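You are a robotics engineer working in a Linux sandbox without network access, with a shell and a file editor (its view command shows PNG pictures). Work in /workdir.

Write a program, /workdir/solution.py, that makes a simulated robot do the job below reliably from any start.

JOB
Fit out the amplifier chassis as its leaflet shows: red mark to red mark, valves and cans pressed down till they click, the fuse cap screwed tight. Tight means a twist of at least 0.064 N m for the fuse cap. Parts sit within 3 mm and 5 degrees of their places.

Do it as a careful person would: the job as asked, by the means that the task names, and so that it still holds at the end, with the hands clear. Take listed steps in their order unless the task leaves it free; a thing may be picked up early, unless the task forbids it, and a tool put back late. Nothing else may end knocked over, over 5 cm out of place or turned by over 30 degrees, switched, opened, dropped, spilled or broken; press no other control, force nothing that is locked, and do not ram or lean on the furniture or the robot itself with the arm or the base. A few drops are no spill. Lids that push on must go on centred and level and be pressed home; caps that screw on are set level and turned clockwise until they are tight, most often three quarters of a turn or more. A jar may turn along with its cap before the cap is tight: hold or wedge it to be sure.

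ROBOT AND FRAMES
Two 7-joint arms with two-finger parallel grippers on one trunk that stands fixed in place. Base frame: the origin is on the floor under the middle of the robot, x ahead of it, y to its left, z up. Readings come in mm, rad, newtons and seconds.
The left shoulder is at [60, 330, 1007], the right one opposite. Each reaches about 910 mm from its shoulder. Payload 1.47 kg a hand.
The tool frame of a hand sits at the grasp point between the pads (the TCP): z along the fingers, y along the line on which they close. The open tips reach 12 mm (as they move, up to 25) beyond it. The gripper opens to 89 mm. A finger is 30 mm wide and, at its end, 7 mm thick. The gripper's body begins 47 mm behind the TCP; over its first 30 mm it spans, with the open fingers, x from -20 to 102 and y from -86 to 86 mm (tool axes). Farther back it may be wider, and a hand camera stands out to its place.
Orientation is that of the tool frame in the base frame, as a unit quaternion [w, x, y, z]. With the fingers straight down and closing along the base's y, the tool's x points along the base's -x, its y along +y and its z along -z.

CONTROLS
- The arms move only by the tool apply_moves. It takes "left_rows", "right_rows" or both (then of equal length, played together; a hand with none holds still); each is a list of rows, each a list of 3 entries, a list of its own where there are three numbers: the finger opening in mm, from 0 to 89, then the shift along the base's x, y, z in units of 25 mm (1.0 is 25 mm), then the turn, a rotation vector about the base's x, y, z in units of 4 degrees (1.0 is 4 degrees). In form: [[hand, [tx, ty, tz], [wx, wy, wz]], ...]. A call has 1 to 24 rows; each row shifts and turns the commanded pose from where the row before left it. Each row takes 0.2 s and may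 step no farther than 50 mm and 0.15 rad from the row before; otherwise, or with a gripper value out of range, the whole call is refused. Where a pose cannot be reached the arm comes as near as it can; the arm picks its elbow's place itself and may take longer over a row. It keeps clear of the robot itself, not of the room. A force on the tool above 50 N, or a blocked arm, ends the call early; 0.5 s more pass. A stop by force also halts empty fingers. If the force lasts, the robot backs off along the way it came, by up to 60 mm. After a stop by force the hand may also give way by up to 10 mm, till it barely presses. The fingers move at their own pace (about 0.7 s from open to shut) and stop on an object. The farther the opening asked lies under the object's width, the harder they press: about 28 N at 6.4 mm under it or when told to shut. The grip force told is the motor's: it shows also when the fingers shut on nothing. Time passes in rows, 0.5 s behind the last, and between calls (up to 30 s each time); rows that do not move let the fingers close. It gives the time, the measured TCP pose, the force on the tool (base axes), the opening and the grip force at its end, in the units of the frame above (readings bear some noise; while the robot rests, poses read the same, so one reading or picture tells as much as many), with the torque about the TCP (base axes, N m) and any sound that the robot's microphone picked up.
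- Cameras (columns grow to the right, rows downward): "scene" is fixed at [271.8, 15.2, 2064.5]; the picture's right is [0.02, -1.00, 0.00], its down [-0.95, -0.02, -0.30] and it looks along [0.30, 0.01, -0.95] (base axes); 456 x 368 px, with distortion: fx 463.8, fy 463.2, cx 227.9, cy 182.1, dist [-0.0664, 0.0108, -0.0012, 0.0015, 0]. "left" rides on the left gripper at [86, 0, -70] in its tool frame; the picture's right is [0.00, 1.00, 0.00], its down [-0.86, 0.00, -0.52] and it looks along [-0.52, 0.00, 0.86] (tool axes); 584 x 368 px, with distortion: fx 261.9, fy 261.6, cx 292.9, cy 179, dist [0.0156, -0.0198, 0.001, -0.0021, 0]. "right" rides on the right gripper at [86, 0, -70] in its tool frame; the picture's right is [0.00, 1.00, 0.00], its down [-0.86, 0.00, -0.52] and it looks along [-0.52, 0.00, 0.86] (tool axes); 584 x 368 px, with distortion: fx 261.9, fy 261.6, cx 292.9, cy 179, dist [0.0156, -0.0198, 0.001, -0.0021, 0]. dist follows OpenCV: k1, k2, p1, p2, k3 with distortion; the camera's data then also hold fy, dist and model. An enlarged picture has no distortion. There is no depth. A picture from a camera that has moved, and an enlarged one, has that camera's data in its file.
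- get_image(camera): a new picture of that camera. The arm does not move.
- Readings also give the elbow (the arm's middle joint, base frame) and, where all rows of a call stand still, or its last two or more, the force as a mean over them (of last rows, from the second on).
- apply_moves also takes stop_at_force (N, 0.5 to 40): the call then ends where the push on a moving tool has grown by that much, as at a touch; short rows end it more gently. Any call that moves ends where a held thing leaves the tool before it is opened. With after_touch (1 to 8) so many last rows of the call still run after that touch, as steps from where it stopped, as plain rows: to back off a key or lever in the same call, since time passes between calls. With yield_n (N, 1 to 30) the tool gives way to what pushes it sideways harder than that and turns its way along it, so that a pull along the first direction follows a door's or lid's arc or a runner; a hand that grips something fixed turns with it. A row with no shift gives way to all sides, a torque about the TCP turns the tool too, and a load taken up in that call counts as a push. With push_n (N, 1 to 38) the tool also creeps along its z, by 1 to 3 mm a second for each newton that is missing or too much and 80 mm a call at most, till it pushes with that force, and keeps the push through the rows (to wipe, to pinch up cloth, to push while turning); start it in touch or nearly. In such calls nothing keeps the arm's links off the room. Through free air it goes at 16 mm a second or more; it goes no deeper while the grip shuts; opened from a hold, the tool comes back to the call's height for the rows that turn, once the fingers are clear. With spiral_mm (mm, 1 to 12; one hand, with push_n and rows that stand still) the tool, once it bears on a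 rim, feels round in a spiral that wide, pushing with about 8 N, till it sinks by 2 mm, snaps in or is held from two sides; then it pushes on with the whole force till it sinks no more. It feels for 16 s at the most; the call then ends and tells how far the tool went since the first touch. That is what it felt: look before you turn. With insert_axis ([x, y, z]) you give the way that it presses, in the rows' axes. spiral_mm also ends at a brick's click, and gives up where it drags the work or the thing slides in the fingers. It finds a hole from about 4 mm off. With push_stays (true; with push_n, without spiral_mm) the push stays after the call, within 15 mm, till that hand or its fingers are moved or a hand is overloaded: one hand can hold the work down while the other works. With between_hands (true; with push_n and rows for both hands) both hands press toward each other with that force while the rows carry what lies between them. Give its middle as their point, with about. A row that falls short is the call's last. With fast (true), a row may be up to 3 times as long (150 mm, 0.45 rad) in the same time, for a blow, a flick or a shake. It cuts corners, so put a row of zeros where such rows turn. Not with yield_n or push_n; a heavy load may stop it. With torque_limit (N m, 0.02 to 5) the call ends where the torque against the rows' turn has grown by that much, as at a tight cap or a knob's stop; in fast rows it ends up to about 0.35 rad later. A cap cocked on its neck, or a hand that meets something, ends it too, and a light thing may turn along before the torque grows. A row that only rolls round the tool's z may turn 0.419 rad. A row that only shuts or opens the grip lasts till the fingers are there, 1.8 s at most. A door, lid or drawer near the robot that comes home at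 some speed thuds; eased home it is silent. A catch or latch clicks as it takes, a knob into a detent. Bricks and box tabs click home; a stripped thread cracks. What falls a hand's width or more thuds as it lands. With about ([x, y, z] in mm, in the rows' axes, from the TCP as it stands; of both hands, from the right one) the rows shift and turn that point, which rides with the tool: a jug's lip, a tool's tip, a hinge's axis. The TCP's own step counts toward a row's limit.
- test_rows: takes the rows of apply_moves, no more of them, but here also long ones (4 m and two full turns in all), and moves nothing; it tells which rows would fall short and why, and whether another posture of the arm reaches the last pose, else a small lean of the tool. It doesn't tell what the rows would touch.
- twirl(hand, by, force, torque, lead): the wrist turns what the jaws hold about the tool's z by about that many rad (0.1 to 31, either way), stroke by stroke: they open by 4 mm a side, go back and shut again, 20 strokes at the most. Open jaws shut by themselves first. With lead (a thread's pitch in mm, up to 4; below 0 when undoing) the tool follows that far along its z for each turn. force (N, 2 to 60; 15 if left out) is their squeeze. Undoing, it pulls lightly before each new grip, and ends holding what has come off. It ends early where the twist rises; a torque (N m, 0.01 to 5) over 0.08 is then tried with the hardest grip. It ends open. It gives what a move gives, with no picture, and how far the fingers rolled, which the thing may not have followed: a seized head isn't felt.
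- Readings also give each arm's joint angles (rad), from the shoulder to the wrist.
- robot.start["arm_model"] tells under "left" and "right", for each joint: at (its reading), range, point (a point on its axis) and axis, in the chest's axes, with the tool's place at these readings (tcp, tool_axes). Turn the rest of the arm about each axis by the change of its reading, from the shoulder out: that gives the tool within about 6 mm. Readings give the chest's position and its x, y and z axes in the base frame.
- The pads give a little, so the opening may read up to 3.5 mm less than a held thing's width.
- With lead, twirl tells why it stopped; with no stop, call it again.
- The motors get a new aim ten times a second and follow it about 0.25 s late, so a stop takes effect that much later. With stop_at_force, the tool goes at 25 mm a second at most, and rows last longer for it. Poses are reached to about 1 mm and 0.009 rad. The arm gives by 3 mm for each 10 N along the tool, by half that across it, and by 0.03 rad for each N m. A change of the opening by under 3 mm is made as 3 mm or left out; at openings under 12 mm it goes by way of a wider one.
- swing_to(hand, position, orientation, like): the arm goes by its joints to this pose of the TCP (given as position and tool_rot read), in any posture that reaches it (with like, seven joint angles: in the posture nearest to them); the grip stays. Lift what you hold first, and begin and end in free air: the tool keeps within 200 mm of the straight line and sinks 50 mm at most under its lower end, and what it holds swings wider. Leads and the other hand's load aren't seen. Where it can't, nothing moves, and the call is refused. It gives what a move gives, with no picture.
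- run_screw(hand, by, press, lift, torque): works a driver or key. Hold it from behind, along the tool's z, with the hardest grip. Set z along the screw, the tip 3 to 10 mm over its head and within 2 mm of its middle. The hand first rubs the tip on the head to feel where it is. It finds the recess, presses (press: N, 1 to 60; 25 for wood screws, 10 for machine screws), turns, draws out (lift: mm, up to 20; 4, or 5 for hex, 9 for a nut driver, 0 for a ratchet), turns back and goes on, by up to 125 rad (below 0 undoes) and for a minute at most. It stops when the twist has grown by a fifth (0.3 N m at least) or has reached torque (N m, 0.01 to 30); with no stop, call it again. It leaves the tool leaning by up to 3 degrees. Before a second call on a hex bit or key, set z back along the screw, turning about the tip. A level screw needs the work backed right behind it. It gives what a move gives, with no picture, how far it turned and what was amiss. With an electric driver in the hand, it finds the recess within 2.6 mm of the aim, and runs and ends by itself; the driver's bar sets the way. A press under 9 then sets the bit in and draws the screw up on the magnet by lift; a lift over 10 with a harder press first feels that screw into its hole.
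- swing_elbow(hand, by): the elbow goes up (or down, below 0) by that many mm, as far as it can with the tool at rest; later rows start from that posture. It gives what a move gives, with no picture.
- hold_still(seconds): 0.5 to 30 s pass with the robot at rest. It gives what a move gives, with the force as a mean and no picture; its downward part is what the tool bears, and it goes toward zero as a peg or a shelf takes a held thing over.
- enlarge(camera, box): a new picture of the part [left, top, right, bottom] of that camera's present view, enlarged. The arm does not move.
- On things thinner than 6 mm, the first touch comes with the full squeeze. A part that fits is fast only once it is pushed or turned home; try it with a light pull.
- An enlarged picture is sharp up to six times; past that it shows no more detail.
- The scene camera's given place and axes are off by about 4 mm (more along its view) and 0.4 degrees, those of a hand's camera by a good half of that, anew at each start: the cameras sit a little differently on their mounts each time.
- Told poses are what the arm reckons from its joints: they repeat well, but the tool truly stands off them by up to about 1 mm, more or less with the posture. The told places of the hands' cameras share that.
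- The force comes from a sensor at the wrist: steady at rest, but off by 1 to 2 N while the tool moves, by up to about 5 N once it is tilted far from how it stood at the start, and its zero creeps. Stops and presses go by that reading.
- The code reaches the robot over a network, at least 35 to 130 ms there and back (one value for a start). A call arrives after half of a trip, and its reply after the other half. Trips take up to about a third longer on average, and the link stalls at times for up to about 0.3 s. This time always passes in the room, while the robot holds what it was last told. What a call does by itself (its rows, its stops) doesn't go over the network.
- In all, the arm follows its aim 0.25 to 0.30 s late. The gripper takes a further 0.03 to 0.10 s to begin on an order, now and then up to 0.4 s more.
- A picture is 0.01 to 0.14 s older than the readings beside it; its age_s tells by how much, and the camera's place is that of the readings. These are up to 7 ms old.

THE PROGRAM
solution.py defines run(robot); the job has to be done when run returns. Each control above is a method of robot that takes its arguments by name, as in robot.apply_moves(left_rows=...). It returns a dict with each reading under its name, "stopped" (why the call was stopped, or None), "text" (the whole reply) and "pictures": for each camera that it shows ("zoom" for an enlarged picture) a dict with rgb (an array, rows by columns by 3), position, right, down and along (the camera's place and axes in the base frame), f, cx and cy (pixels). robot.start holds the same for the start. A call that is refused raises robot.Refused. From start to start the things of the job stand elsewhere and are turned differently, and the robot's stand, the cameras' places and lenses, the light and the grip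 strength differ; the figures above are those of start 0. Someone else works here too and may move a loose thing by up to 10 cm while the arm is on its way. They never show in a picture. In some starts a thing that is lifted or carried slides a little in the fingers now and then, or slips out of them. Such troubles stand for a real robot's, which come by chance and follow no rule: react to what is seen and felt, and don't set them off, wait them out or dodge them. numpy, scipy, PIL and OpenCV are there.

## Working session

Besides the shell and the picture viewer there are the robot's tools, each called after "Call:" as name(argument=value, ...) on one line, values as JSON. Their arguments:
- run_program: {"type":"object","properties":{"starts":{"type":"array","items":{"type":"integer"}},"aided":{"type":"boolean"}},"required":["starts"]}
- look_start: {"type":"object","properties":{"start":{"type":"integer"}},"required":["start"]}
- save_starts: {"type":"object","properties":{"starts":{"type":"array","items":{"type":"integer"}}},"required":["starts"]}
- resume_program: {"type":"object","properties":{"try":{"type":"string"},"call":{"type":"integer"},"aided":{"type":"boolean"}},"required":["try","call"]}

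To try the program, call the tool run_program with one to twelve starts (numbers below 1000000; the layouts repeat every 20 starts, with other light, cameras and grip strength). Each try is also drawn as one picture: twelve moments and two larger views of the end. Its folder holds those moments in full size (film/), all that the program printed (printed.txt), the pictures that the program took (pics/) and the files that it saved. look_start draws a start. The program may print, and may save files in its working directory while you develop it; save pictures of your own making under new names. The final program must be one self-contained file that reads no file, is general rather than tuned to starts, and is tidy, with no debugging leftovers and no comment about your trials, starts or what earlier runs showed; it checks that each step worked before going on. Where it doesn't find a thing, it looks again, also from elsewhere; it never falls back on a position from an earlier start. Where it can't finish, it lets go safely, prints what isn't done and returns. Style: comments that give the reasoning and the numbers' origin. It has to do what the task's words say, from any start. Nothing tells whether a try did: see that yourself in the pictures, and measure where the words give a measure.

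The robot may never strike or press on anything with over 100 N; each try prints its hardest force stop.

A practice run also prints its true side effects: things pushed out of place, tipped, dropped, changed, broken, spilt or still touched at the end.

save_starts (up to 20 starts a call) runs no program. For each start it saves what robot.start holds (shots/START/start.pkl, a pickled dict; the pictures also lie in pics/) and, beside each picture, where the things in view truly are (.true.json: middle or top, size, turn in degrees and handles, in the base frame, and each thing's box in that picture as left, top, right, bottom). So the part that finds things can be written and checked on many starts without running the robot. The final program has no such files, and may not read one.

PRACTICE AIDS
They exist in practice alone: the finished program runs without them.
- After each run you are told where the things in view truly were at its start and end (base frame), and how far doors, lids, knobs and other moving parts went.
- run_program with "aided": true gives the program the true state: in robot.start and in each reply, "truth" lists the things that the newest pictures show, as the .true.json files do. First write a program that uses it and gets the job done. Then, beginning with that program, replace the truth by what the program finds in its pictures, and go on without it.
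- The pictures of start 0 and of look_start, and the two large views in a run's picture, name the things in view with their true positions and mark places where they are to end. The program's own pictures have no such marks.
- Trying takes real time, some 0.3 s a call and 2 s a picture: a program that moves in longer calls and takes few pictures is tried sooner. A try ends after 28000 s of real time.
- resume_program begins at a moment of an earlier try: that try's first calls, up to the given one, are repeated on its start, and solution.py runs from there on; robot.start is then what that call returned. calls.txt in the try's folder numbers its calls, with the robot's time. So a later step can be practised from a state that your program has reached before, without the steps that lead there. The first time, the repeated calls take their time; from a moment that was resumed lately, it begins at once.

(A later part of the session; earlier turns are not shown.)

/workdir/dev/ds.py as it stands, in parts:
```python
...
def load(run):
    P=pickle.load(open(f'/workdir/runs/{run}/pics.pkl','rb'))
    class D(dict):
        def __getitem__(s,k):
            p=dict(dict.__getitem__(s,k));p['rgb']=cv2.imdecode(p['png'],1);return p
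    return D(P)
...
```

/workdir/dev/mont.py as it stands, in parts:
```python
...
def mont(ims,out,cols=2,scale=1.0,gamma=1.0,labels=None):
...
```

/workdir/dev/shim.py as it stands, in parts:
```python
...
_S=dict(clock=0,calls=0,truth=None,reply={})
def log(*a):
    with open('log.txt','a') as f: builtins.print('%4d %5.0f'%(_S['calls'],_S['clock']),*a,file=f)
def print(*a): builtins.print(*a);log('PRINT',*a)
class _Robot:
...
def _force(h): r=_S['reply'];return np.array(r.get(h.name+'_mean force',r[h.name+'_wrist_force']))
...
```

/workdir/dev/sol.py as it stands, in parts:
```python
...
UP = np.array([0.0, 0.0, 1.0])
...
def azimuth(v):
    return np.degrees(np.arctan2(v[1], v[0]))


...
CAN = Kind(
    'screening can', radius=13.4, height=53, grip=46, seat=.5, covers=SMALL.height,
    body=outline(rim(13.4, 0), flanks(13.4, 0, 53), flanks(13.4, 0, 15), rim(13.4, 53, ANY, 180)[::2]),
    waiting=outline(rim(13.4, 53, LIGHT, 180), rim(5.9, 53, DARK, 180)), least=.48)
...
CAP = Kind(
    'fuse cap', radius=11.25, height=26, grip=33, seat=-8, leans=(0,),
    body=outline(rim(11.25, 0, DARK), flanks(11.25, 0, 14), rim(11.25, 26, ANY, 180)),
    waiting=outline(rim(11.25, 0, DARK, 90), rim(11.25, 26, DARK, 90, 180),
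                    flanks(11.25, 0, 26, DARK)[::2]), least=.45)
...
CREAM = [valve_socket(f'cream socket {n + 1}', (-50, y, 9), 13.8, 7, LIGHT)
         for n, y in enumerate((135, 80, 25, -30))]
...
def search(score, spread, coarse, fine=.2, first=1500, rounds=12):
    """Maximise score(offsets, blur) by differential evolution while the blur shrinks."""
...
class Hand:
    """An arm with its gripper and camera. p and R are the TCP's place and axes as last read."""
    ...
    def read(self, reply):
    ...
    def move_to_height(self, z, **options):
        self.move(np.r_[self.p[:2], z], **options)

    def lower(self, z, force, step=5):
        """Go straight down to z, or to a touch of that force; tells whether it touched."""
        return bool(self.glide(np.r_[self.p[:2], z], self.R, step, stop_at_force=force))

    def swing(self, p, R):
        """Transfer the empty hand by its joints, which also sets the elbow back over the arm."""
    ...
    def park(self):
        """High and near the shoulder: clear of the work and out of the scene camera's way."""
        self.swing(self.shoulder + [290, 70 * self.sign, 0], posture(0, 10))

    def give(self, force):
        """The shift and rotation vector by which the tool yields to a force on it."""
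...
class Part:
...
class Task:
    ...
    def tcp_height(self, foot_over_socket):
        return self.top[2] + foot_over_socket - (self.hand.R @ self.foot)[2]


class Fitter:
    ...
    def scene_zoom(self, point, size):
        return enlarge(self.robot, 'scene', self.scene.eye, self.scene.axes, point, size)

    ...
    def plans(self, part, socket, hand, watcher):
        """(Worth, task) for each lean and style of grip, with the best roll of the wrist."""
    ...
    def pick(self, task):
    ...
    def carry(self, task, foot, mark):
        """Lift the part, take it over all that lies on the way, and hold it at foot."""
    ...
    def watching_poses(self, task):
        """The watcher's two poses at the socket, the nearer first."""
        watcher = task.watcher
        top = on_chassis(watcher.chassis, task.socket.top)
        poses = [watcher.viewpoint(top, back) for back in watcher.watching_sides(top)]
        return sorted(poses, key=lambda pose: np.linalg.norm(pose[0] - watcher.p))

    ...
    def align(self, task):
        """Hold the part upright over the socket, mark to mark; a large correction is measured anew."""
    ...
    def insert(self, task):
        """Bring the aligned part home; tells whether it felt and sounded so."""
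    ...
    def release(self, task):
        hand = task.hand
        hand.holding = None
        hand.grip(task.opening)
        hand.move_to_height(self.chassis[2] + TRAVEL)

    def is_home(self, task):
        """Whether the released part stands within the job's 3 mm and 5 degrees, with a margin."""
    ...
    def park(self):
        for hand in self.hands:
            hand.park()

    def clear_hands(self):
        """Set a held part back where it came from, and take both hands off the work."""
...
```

```bash
cd /workdir; grep -A5 "TASK fuse cap" runs/018_start9/log.txt | cut -c1-200 | head -8;  grep -A5 "TASK fuse cap" runs/018_start2/log.txt | cut -c1-200 | head -14; grep -A5 "TASK rect" runs/018_start18/log.txt | cut -c1-200 | head -6; ls runs/018_start9/pics | head -50 | tr '\n' ' '
```

```text
  83   111 TASK fuse cap fuse holder right [ 610.05 -323.4   746.82] side -23 spin -3 lean 0 grip 33 open 38
  86   114   locate [ 607.15 -323.22  745.14] d [-2.9   0.19] q 0.56
  88   118   lower False [ 606.7 -323.4  778.1] short -0.0 [0.1 0.6 0. ]
  89   118   locate [ 607.04 -323.27  745.14] d [-0.11 -0.05] q 0.40
  89   118 PRINT Looking again: the fuse cap is no longer where it was.
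 102   127 survey small  [676. 321.] 2.00; power  [781. 317.] 1.99; small  [606. 321.] 1.99; power  [761. 242.] 1.93; power  [682. 207.] 1.88; screen [ 775. -303.] 1.86; screen [ 695. -268.] 1.86; scr
--
 117   149 TASK fuse cap fuse holder right [ 610.11 -323.39  746.82] side -23 spin -3 lean 0 grip 33 open 38
  82   110 TASK fuse cap fuse holder right [ 604.95 -326.15  747.02] side -24 spin -3 lean 0 grip 33 open 38
  85   114   locate [ 606.65 -325.58  747.59] d [1.7  0.57] q 0.62
  87   118   lower False [ 606.3 -325.5  780.2] short -0.4 [0.2 0.1 0.2]
  88   118   locate [ 606.87 -324.98  747.59] d [0.22 0.6 ] q 0.44
  88   118 PRINT Looking again: the fuse cap is no longer where it was.
 101   126 survey small  [680. 318.] 1.98; small  [610. 319.] 1.96; power  [784. 312.] 1.94; power  [685. 205.] 1.93; power  [764. 238.] 1.90; screen [ 771. -242.] 1.87; screen [ 770. -308.] 1.87; scr
--
 116   150 TASK fuse cap fuse holder right [ 604.95 -326.15  747.02] side -24 spin -3 lean 0 grip 33 open 38
 120   157   locate [ 607.01 -325.45  747.59] d [2.05 0.7 ] q 0.62
 122   162   lower False [ 607.  -325.9  780.7] short 0.1 [0.1 0.1 0.3]
 123   162   locate [ 607.13 -325.18  747.59] d [0.13 0.27] q 0.46
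 124   163   closed [ 607.3 -325.7  781.1] 22.8 TRUE [608.0, -324.0, 761.0] yaw -90.0 tilt 0
 129   170   lower False [620.9 -98.1 861.9] short -0.2 [0.3 0.1 0.1]
 195   318 TASK rectifier valve brown socket left [684.94 206.27 761.54] side -4 spin -42 lean 26 grip 52 open 40
 199   324   locate [683.06 206.   761.54] d [-1.89 -0.27] q 0.32
 201   329   lower False [682.8 206.4 813.9] short 0.4 [-0.3 -0.7  1.1]
 202   329   locate [686.71 205.46 761.54] d [ 3.66 -0.54] q 0.25
 202   329 PRINT Looking again: the rectifier valve is no longer where it was.
 215   335 survey power  [683. 205.] 2.16; small  [608. 261.] 2.05; small  [609. 320.] 1.87; small  [678. 320.] 1.86; screen [ 693. -270.] 1.83; small  [608. 200.] 1.81; screen [ 773. -305.] 1.79; scr
000_left.json 000_left.png 000_right.json 000_right.png 000_scene.json 000_scene.png 004_zoom.json 004_zoom.png 005_zoom.json 005_zoom.png 007_zoom.json 007_zoom.png 010_zoom.json 010_zoom.png 012_zoom.json 012_zoom.png 015_zoom.json 015_zoom.png 017_zoom.json 017_zoom.png 021_zoom.json 021_zoom.png 023_zoom.json 023_zoom.png 025_zoom.json 025_zoom.png 028_zoom.json 028_zoom.png 030_zoom.json 030_zoom.png 032_zoom.json 032_zoom.png 034_zoom.json 034_zoom.png 035_zoom.json 035_zoom.png 036_zoom.json 036_zoom.png 037_zoom.json 037_zoom.png 038_zoom.json 038_zoom.png 039_zoom.json 039_zoom.png 040_zoom.json 040_zoom.png 041_zoom.json 041_zoom.png 043_zoom.json 043_zoom.png 
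```

```bash
cd /workdir; grep -A16 "TASK screening" runs/018_start2/log.txt | cut -c1-170 | head -17; grep -B1 -A3 "^TOUCH" runs/017_start16/log.txt | grep -v "^left" | tail -22 | head -12| cut -c1-200; grep -E "^(PR|TOUCH)" runs/017_start16/log.txt | tail -14; ls runs/018_start16/pics | tail -16 | tr '\n' ' '; ls runs/018_start18/pics | tail -3; sed -n '316,324p' runs/018_start16/calls.txt
```

```text
 353   526 TASK screening can cream socket 1 right [ 770.26 -307.52  747.02] side -10 spin 1 lean 20 grip 46 open 43
 359   541   locate [ 771.46 -305.42  747.59] d [1.19 2.1 ] q 0.85
 361   546   lower False [ 771.5 -305.   793.7] short 0.1 [ 0.8 -0.2 -0.2]
 362   546   locate [ 771.9  -305.09  747.59] d [0.44 0.33] q 0.82
 363   547   closed [ 771.4 -305.1  793.7] 26.4 TRUE [773.0, -304.0, 774.0] yaw -90.0 tilt 0
 368   557   lower False [627.  119.5 907.9] short -0.8 [ 0.3 -0.2 -0.3]
 368   557   carried [627.  119.5 907.9] 26.4 [ 0.8   0.8  -0.09  1.13 -0.25  1.    1.02]
 369   557   socket [-0.29 -0.75 -0.39] q 0.53
 371   559   socket [-0.15 -0.3  -0.31] q 0.51
 371   559   FIT 2 screening can [628.84 118.6  861.64] d [ 1.25 -1.03 -0.15] rot [0.51 0.33 0.  ] q 0.52 TRUE [628.0, 120.0, 889.0] yaw -89.0 tilt 0
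 372   560   aligned off [0.22 0.34 0.26] foot [-14.14   0.81  44.09]
 373   564    ev apply_moves None stopped in row 15 (right hand): the force on the tool changed by as mu 
 373   564   lower True [626.1 120.1 852.7] short 1.4 [ 1.  -0.1  0.3]
 379   575   press False [626.7 119.9 851.3] over -2.0 [ 0.26 -0.19  0.42]
 379   575 PRINT The screening can is not home; taking it out again.
 381   578   socket [-0.19 -0.39 -0.39] q 0.51
 383   581   socket [-0.26 -0.73 -0.36] q 0.52
TOUCH 1.3999999999999773
right shift [628.3 121.1 854.2]  f [ 0.39  0.69 10.06] g 26.4  {'clock': 430.6}
PR 8 dz 1.2 f [ 0.39  0.69 10.06] dev [ 0.3 -0.1] None
right shift [628.2 121.7 853.1]  f [-0.59  0.03 16.25] g 26.4  {'clock': 432.2, 'heard': 'snap'}
--
right shift [629.1  66.4 853.6]  f [ 0.7 -0.2  0.6] g 26.4 stopped in row 15 (right hand): the force on the tool change {'clock': 464.9, 'stopped in row 15 (right hand)': "the force on the tool change
TOUCH 0.6000000000000227
right shift [629.2  66.4 853.4]  f [-1.23 -1.08 10.01] g 26.4  {'clock': 466.8}
PR 8 dz 0.4 f [-1.23 -1.08 10.01] dev [0.1 0. ] None
right shift [628.3  66.7 852.4]  f [-2.3  -1.79 16.25] g 26.4  {'clock': 468.4, 'heard': 'snap'}
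--
right shift [626.4  11.6 853.9]  f [ 1.2 -0.6  0.9] g 26.8 stopped in row 14 (right hand): the force on the tool change {'clock': 500.6, 'stopped in row 14 (right hand)': "the force on the tool change
PR 8 dz 5.3 f [ 0.4  -2.88  7.85] dev [ 0.7 -0.9] None
PR 15 dz 0.0 f [ 0.39 -2.7  11.41] dev [ 0.7 -1.1] snap
TOUCH 1.3999999999999773
PR 8 dz 1.2 f [ 0.39  0.69 10.06] dev [ 0.3 -0.1] None
PR 15 dz 0.1 f [-0.59  0.03 16.25] dev [0.2 0.5] snap
TOUCH 0.6000000000000227
PR 8 dz 0.4 f [-1.23 -1.08 10.01] dev [0.1 0. ] None
PR 15 dz -0.6 f [-2.3  -1.79 16.25] dev [-0.8  0.3] snap
TOUCH 0.8999999999999773
PR 8 dz 0.6 f [-0.04 -1.45 10.38] dev [ 0.3 -0.1] None
PR 15 dz -0.3 f [-0.99 -1.26 16.58] dev [ 0.3 -0.4] snap
TOUCH 0.6000000000000227
PR 8 dz 0.4 f [ 0.25 -1.    9.65] dev [0.2 0.1] None
PR 15 dz -0.8 f [-1.56 -1.83 16.34] dev [-0.4  0.4] snap
349_zoom.json 349_zoom.png 351_zoom.json 351_zoom.png 365_zoom.json 365_zoom.png 367_zoom.json 367_zoom.png 371_zoom.json 371_zoom.png 373_zoom.json 373_zoom.png 386_zoom.json 386_zoom.png 388_zoom.json 388_zoom.png 361_zoom.png
364_zoom.json
364_zoom.png
316 493.8 s apply_moves
317 497.5 s apply_moves
318 499.3 s apply_moves
319 501.0 s apply_moves
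320 502.4 s apply_moves
321 503.5 s apply_moves
322 505.0 s apply_moves
323 508.0 s apply_moves
324 510.3 s apply_moves
```

```bash
cd /workdir; grep -E " cal |stock" runs/018_start2/log.txt | head -3 | cut -c1-200; cat > dev/x1.py <<'E'
import pickle
def run(robot):
    r=_Robot(robot);r.start=pickle.load(open('/workdir/shots/2/start.pkl','rb'));F=Fitter(r);now=r.hold_still(seconds=.5)
    import re
    cal=[[float(x) for x in re.findall(r'-?\d+\.?\d*',l.split('cal')[1])] for l in open('/workdir/runs/018_start2/log.txt') if ' cal ' in l]
    for h,c in zip(F.hands,cal):
        h.read(now);h.opening=h.gap;h.mount=np.r_[c[:3],np.radians(c[3:6])];h.chassis=np.array(c[6:])
    F.chassis=np.mean([h.chassis for h in F.hands],0)
    F.taken=[Part(CAP,np.zeros(3)) for _ in range(9)]
    cans=[Part(CAN,np.array([x-1.5,y-1,747.5])) for x,y in((773,-239),(773,-304),(693,-269),(693,-334))]
    old=Hand.play
    def play(h,steps,**k):
        s=old(h,steps,**k)
        if len(steps)>2 and not np.any(steps[-1]):log('      PR',h.p,_force(h),h.gap,_S['reply'].get('heard'))
        return s
    Hand.play=play
    F.park();F.loose=list(cans)
    for c,s in((0,0),(1,2),(2,1),(3,3)):
        t=max(F.plans(cans[c],CREAM[s],*F.hands[::-1]),key=lambda p:p[0])[1];F.task=t
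        t.watcher.swing(*F.watching_poses(t)[0]);F.pick(t);F.carry(t,t.hover,t.spin);F.align(t);ok=F.insert(t);log('RESULT can',c,'socket',s,ok,'spin',t.spin)
        F.release(t);F.is_home(t);F.loose.remove(cans[c])
    F.park()
E
cat dev/sol.py dev/shim.py dev/x1.py > solution.py
```

```text
  15    22 cal [-1.44 -2.01  0.91] [0.03 0.2  0.11] [677.28 -14.92 796.45  -0.35]
  26    43 cal [ 2.79  0.62 -4.32] [-0.24 -0.41  0.78] [676.98 -16.69 797.59  -0.55]
  51    75 stock screen [ 690.1 -336.8] 90; fuse c [ 605.  -326.1] 90; screen [ 770.3 -307.5] 90; screen [ 690.5 -271.5] 90; fuse [ 605.6 -256.5] 90; screen [ 770.8 -242.2] 90; small  [607.1 200.6] -1
```

Call:
resume_program(try="018_start2", call=353, aided=true)

```text
start 2: the program ran to its end; ended at 707 s after 120 calls; force stops 0; side effects: none; picture: runs/019_start2/film.png
truly, at the start (base frame, mm): fuse middle [608.0, -254.0, 764.0], turned -90.0 degrees; small valve middle [608.0, 321.0, 779.0], turned -90.0 degrees; small valve middle [608.0, 261.0, 779.0], turned -50.0 degrees; small valve middle [608.0, 201.0, 779.0], turned -125.0 degrees; small valve middle [678.0, 321.0, 779.0], turned -75.0 degrees; screening can middle [773.0, -239.0, 774.0], turned -90.0 degrees; screening can middle [773.0, -304.0, 774.0], turned -90.0 degrees; screening can middle [693.0, -269.0, 774.0], turned -90.0 degrees; screening can middle [693.0, -334.0, 774.0], turned -90.0 degrees; power valve middle [783.0, 316.0, 803.0], turned -120.0 degrees; power valve middle [763.0, 241.0, 803.0], turned -65.0 degrees; rectifier valve middle [683.0, 206.0, 792.0], turned -45.0 degrees; fuse cap middle [608.0, -324.0, 761.0], turned -90.0 degrees; amplifier chassis middle [678.0, -14.0, 803.0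], turned -90.0 degrees
truly, at the end (base frame, mm): fuse middle [623.0, -97.0, 818.0], turned -89.0 degrees; small valve middle [628.0, 11.0, 828.0], turned -91.0 degrees; small valve middle [628.0, 121.0, 828.0], turned -91.0 degrees; small valve middle [628.0, 66.0, 828.0], turned -90.0 degrees; screening can middle [628.0, 121.0, 834.0], turned -134.0 degrees; screening can middle [628.0, 11.0, 833.0], turned -89.0 degrees; screening can middle [628.0, 66.0, 833.0], turned -88.0 degrees; screening can middle [628.0, -44.0, 834.0], turned -88.0 degrees; power valve middle [718.0, 20.0, 853.0], turned -90.0 degrees; power valve middle [718.0, -48.0, 853.0], turned -90.0 degrees; rectifier valve middle [638.0, -150.0, 842.0], turned -91.0 degrees; fuse cap middle [623.0, -96.0, 827.0], turned -84.0 degrees
```

```bash
cd /workdir; grep -E "PR |RESULT|press|FIT 1|ev .*snap" runs/019_start2/log.txt | cut -c1-170
```

```text
  24   568       PR [627.4 119.5 850.6] [2.32 0.74 5.63] 26.4 None
  25   570       PR [627.5 119.4 850.5] [ 2.43  0.46 12.13] 26.4 None
  26   571    ev apply_moves snap None 
  26   571       PR [628.1 119.8 849.4] [ 4.2   2.09 15.71] 26.4 snap
  27   574       PR [628.  119.8 849.4] [ 6.48  3.54 -1.23] 26.4 None
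  27   574   press True [628.  119.8 849.4] over -3.8 [ 6.48  3.54 -1.23]
  27   574 RESULT can 0 socket 0 True spin -46.53257128262999
  30   576   FIT 1 screening can [628.26 118.95 806.74] d [-0.01  0.16 -0.35] rot [0.15 0.01 0.  ] q 0.60 TRUE [628.0, 121.0, 834.0] yaw -134.0 tilt 0
  55   612       PR [632.5   9.2 850.3] [-1.56 -0.68  9.96] 26.4 None
  56   613       PR [632.6   9.5 850.1] [-2.43 -0.86 17.26] 26.4 None
  57   615       PR [632.6   9.4 850. ] [-1.84  0.05 22.25] 26.4 None
  58   616       PR [632.7   9.6 845.6] [ 0.37  1.02 20.91] 26.4 None
  59   618       PR [632.6   9.1 841.3] [ 1.74  2.34 20.25] 26.4 None
  60   620       PR [632.3   8.6 841.4] [0.42 0.14 0.96] 26.4 None
  60   620   press False [632.3   8.6 841.4] over -9.2 [0.42 0.14 0.96]
  60   620 RESULT can 1 socket 2 False spin -0.4744649342574121
  63   623   FIT 1 screening can [627.32   8.94 807.  ] d [ 0.1   0.15 -0.09] rot [ 0.06 -0.04  0.  ] q 0.58 TRUE [628.0, 11.0, 833.0] yaw -89.0 tilt 0
  85   654       PR [627.5  65.  853.1] [ 0.15 -0.34 10.53] 26.4 None
  86   656       PR [627.9  65.2 852.9] [-0.96 -0.48 16.95] 26.4 None
  87   657       PR [628.1  65.3 852.4] [-0.87 -0.14 22.52] 26.4 None
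  88   659       PR [627.6  65.2 846.3] [-0.33 -0.17 21.15] 26.4 None
  89   660       PR [627.7  65.2 846.2] [ 0.46  0.93 23.24] 26.4 None
  90   663       PR [627.7  65.1 846.2] [ 0.05 -0.57  3.64] 26.4 None
  90   663   press False [627.7  65.1 846.2] over -7.2 [ 0.05 -0.57  3.64]
  90   663 RESULT can 2 socket 1 False spin 2.5113526884804287
  93   666   FIT 1 screening can [627.75  64.13 807.25] d [-0.    0.35  0.16] rot [0.26 0.   0.  ] q 0.52 TRUE [628.0, 66.0, 833.0] yaw -88.0 tilt 0
 113   696       PR [627.1 -44.4 853.5] [-1.87 -1.11 10.75] 26.4 None
 114   697    ev apply_moves snap None 
 114   697       PR [627.  -44.7 852.7] [-3.42 -1.6  16.62] 26.4 snap
 115   699       PR [627.4 -44.8 852.7] [1.74 0.31 0.54] 26.4 None
 115   699   press True [627.4 -44.8 852.7] over -0.1 [1.74 0.31 0.54]
 115   699 RESULT can 3 socket 3 True spin 1.9315325094869422
 118   702   FIT 1 screening can [626.66 -46.43 806.92] d [-0.03 -0.22 -0.17] rot [-0.52  0.08 -0.  ] q 0.52 TRUE [628.0, -44.0, 834.0] yaw -88.0 tilt 0
```

```bash
cd /workdir; python3 - <<'E'
s=open('dev/x1.py').read()
a=s.index("    F.park();F.loose=list(cans)")
s=s[:a]+'''    F.park();F.loose=list(cans)
    import PIL.Image
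    def save(v,n): PIL.Image.fromarray((np.exp(v.tone)-12).round().clip(0,255).astype('uint8')).save(n+'.png')
    for n,p in(('lf0',(1010,-30,880)),('lf1',(1010,-190,880)),('lf2',(960,-30,780)),('lf3',(960,-190,780))): save(F.scene_zoom(np.array(p,float),190),n)
    for c in range(4):
        t=max(F.plans(cans[c],CREAM[c],*F.hands[::-1]),key=lambda p:p[0])[1];F.task=t;h=t.hand
        t.watcher.swing(*F.watching_poses(t)[0]);F.pick(t)
        for s in [k for k in range(4) if k!=c]+[c]:
            t.socket=CREAM[s];t.spin=-9-azimuth(t.pick[:,0])+(10 if s else 0);t.watcher.swing(*F.watching_poses(t)[0])
            F.carry(t,t.hover,t.spin);F.align(t);home=t.tcp_height(.5);h.clicked=False;h.lower(home-2,force=4,step=4)
            z=h.p[2];aim=np.zeros(6)
            for f in(9,17):
                new=np.r_[UP*(home-1-z),0,0,0]-h.give(f*UP);ch=(new-aim).reshape(2,3);aim=new;h.play([ch/3]*3+[0*ch]*2)
            ch=(np.r_[UP*(h.p[2]-z),0,0,0]-aim).reshape(2,3);h.play([ch/3]*3)
            log('RESULT can',c,'socket',s,h.clicked)
            for k in range(3):h.play([np.array([UP*2,0*UP])]*2+[np.zeros((2,3))]*2)
            h.move_to_height(t.tcp_height(60),step=15)
        F.clear_hands()
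'''
open('dev/x2.py','w').write(s)
E
cat dev/sol.py dev/shim.py dev/x2.py > solution.py
```

```text
(no output)
```

Call:
resume_program(try="018_start2", call=353, aided=true)

```text
start 2: the program ran to its end; ended at 1137 s after 431 calls; force stops 0; side effects: none; picture: runs/020_start2/film.png
truly, at the start (base frame, mm): fuse middle [608.0, -254.0, 764.0], turned -90.0 degrees; small valve middle [608.0, 321.0, 779.0], turned -90.0 degrees; small valve middle [608.0, 261.0, 779.0], turned -50.0 degrees; small valve middle [608.0, 201.0, 779.0], turned -125.0 degrees; small valve middle [678.0, 321.0, 779.0], turned -75.0 degrees; screening can middle [773.0, -239.0, 774.0], turned -90.0 degrees; screening can middle [773.0, -304.0, 774.0], turned -90.0 degrees; screening can middle [693.0, -269.0, 774.0], turned -90.0 degrees; screening can middle [693.0, -334.0, 774.0], turned -90.0 degrees; power valve middle [783.0, 316.0, 803.0], turned -120.0 degrees; power valve middle [763.0, 241.0, 803.0], turned -65.0 degrees; rectifier valve middle [683.0, 206.0, 792.0], turned -45.0 degrees; fuse cap middle [608.0, -324.0, 761.0], turned -90.0 degrees; amplifier chassis middle [678.0, -14.0, 803.0], turned -90.0 degrees
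truly, at the end (base frame, mm): small valve middle [629.0, 10.0, 828.0], turned -91.0 degrees; small valve middle [627.0, 120.0, 829.0], turned -91.0 degrees; small valve middle [628.0, 65.0, 828.0], turned -91.0 degrees; small valve middle [628.0, -45.0, 829.0], turned -91.0 degrees; screening can middle [771.0, -243.0, 774.0], turned -89.0 degrees; screening can middle [772.0, -304.0, 774.0], turned -89.0 degrees; screening can middle [695.0, -270.0, 774.0], turned -91.0 degrees; screening can middle [693.0, -334.0, 774.0], turned -92.0 degrees; power valve middle [718.0, 20.0, 853.0], turned -90.0 degrees; power valve middle [718.0, -48.0, 853.0], turned -90.0 degrees; rectifier valve middle [638.0, -150.0, 842.0], turned -91.0 degrees; fuse cap middle [623.0, -96.0, 827.0], turned -84.0 degrees
```

```bash
cd /workdir; grep -E "RESULT|ev .*snap" runs/020_start2/log.txt | cut -c1-100; grep -B7 -A3 "RESULT can 0 socket 0" runs/020_start2/log.txt | cut -c1-130; python3 - <<'E'
import sys;sys.path.insert(0,'dev');from mont import mont;from PIL import Image;import numpy as np
mont([np.array(Image.open(f'runs/020_start2/lf{i}.png')) for i in range(4)],'pics/m.png',2,1.6,.9)
E
```

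```text
  31   572 RESULT can 0 socket 1 False
  51   597 RESULT can 0 socket 2 False
  71   623 RESULT can 0 socket 3 False
  96   654    ev apply_moves snap None 
  97   655 RESULT can 0 socket 0 True
 136   722 RESULT can 1 socket 0 False
 161   754 RESULT can 1 socket 2 False
 181   780 RESULT can 1 socket 3 False
 206   812    ev apply_moves snap None 
 207   813 RESULT can 1 socket 1 True
 245   879 RESULT can 2 socket 0 False
 265   904 RESULT can 2 socket 1 False
 291   939 RESULT can 2 socket 3 False
 310   963    ev apply_moves snap None 
 311   965 RESULT can 2 socket 2 True
 352  1029 RESULT can 3 socket 0 False
 378  1061 RESULT can 3 socket 1 False
 398  1088 RESULT can 3 socket 2 False
 416  1111    ev apply_moves snap None 
 417  1112 RESULT can 3 socket 3 True
  90   644   FIT 2 screening can [628.22 118.55 862.87] d [ 0.18 -0.1   0.17] rot [ 0.03 -0.6   0.  ] q 0.52 TRUE [626.0, 121.0, 8
  93   647   aligned off [ 0.01 -0.41  0.12] foot [-13.51   1.03  43.41]
  94   650    ev apply_moves None stopped in row 15 (right hand): the force on the tool changed by as mu 
  94   650   lower True [625.  120.8 853.3] short 2.9 [ 0.9 -0.7  0.5]
  95   652       PR [625.3 120.6 852.5] [-0.22 -1.66 10.19] 26.4 None
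  96   654    ev apply_moves snap None 
  96   654       PR [625.6 120.5 851.8] [ 0.33 -1.97 17.38] 26.4 snap
  97   655 RESULT can 0 socket 0 True
  98   657       PR [625.7 120.4 851.8] [ 5.6   1.68 -4.65] 26.4 None
  99   658       PR [625.7 120.3 851.9] [ 7.87  3.55 -9.38] 26.4 None
 100   660       PR [625.7 120.3 851.9] [ 10.34   5.72 -14.2 ] 26.4 None
```

View /workdir/pics/m.png

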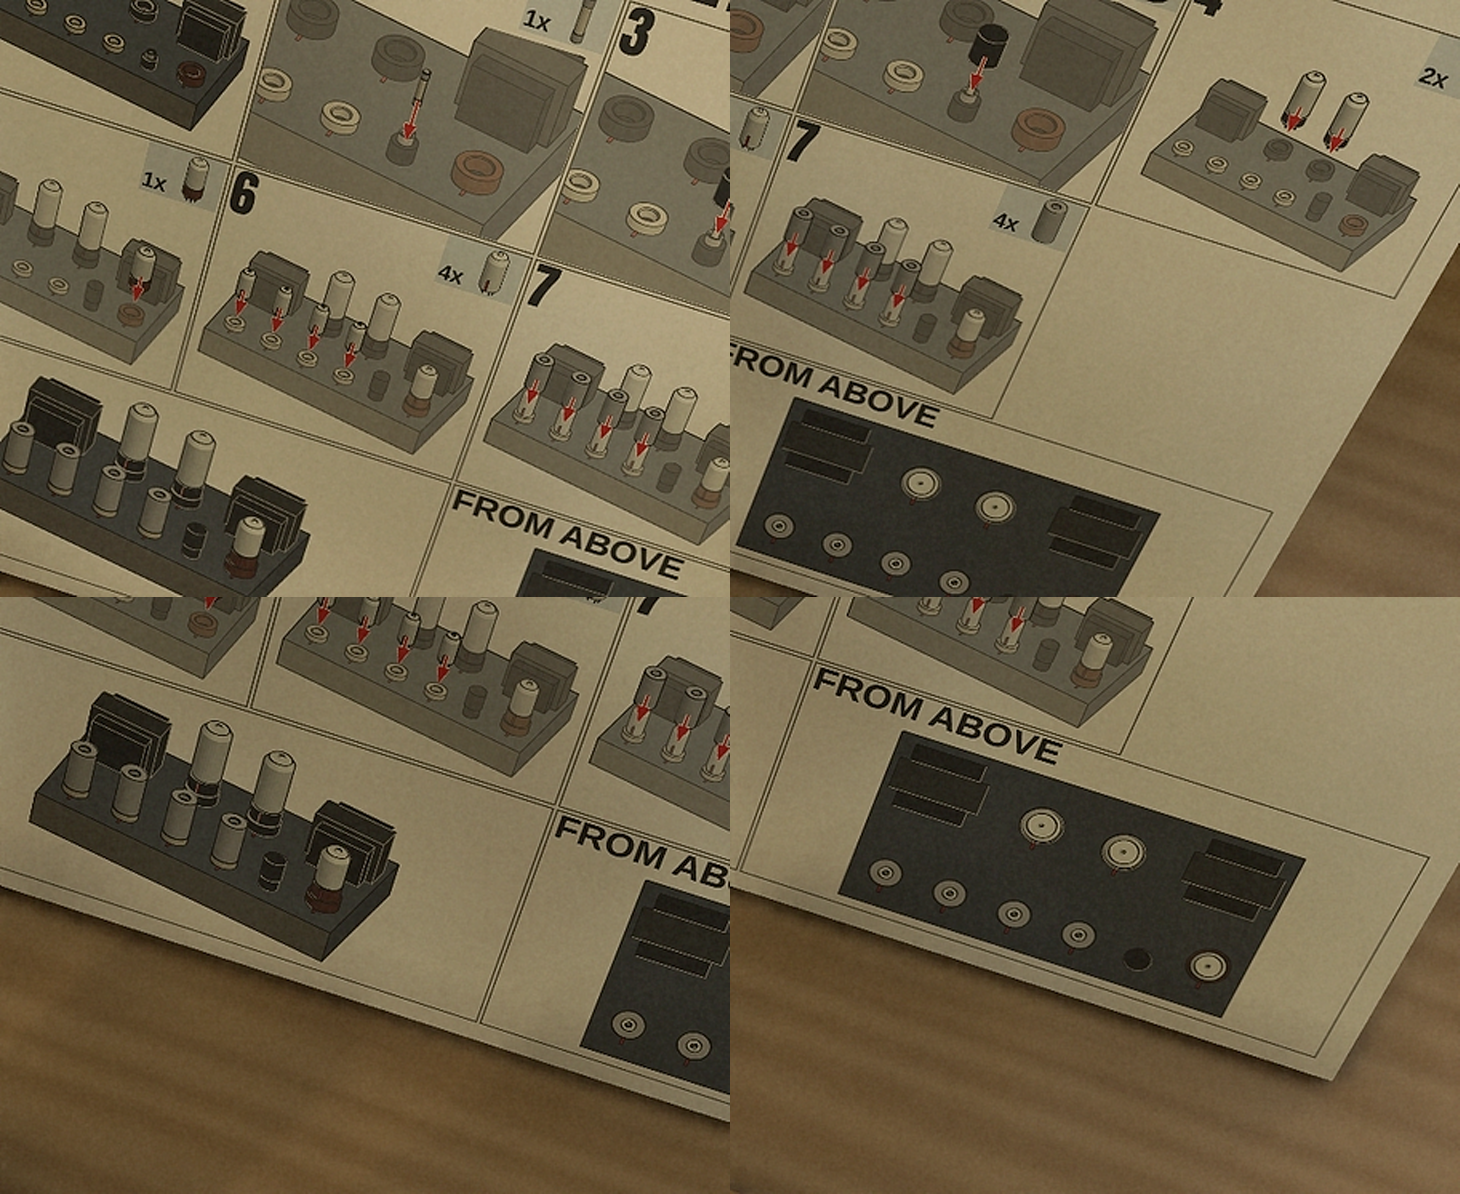

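```bash
cd /workdir; python3 - <<'E'
import re,glob,numpy as np
for f in sorted(glob.glob('runs/017_start*/log.txt')):
    L=open(f).read().split('\n');G=[float(re.search(r' F ([\d.]+)',l)[1]) for l in L if ' grip 0 F' in l];out=[];prev=0
    for l in L:
        if l.startswith('PR'):
            fz=float(re.search(r'f \[(.*?)\]',l)[1].split()[2])
            if 'snap' in l:out.append('%s:%.0f/%.0f'%(l.split()[1],prev,fz))
            prev=fz
    print(f[14:-8],'grip %.0f'%np.median(G),*out)
E
python3 - <<'E'
import sys;sys.path.insert(0,'/workdir/dev');from mont import mont;from PIL import Image;import numpy as np,glob
def pic(run,call):
    n=0;k=0
    for l in open(f'/workdir/runs/{run}/calls.txt'):
        if 'enlarge' in l:
            k+=1
            if int(l.split()[0])==call:break
    return np.array(Image.open(sorted(glob.glob(f'/workdir/runs/{run}/pics/*_zoom.png'))[k-1]))
mont([pic('018_start9',86),pic('018_start9',89),pic('018_start18',199),pic('018_start18',202)],'/workdir/pics/m.png',2,1,.7)
E
```

```text
10 grip 28 21:17/19 21:15/19 21:18/20 15:9/12 15:9/13 15:9/12 15:10/14 15:9/16 15:9/15 15:10/16 15:11/16
11 grip 28 21:16/19 21:14/18 21:15/18 15:8/11 15:9/12 15:8/11 15:9/11 15:11/17 15:10/16 15:10/17 21:15/20
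12 grip 28 21:15/18 21:15/19 21:16/19 15:9/12 15:9/13 15:10/15 15:10/12 15:11/17 21:16/21 15:12/18 15:10/16
13 grip 28 21:15/18 21:15/17 21:17/19 15:9/12 15:10/14 15:9/13 15:9/13 15:11/17 15:11/16 15:10/16 15:9/16
14 grip 28 21:15/16 21:15/17 21:16/19 15:9/12 15:9/14 15:8/11 15:9/11 21:13/19 15:9/16 15:11/16 15:10/17
15 grip 28 21:16/18 21:16/18 21:14/17 15:9/12 15:8/12 15:9/13 15:8/11 15:10/16 15:10/17 15:12/18 15:10/16
16 grip 28 21:15/18 21:16/18 21:16/20 15:8/10 15:9/14 15:10/12 15:8/11 15:10/16 15:10/16 15:10/17 15:10/16
17 grip 28 21:15/18 21:15/18 21:14/18 15:7/11 15:9/14 15:7/10 15:8/11 15:9/16 21:16/20 15:10/16 15:11/17
18 grip 28 21:16/19 21:14/18 21:15/19 15:10/13 15:9/13 15:9/12 15:10/14 15:9/15 15:10/16 15:11/17 15:11/17
19 grip 28 21:15/17 21:15/18 21:15/18 15:8/11 15:8/12 15:8/11 15:8/12 15:11/17 15:12/17 15:10/15 21:15/19
6 grip 28 21:14/18 21:15/18 21:16/18 15:8/12 15:8/12 15:9/11 15:9/12 15:11/17 15:10/18 15:11/18 15:10/16
9 grip 28 21:14/16 21:13/17 21:15/17 15:7/10 15:8/11 15:8/11 15:8/12 15:9/16 15:11/16 15:11/16 15:11/17
```

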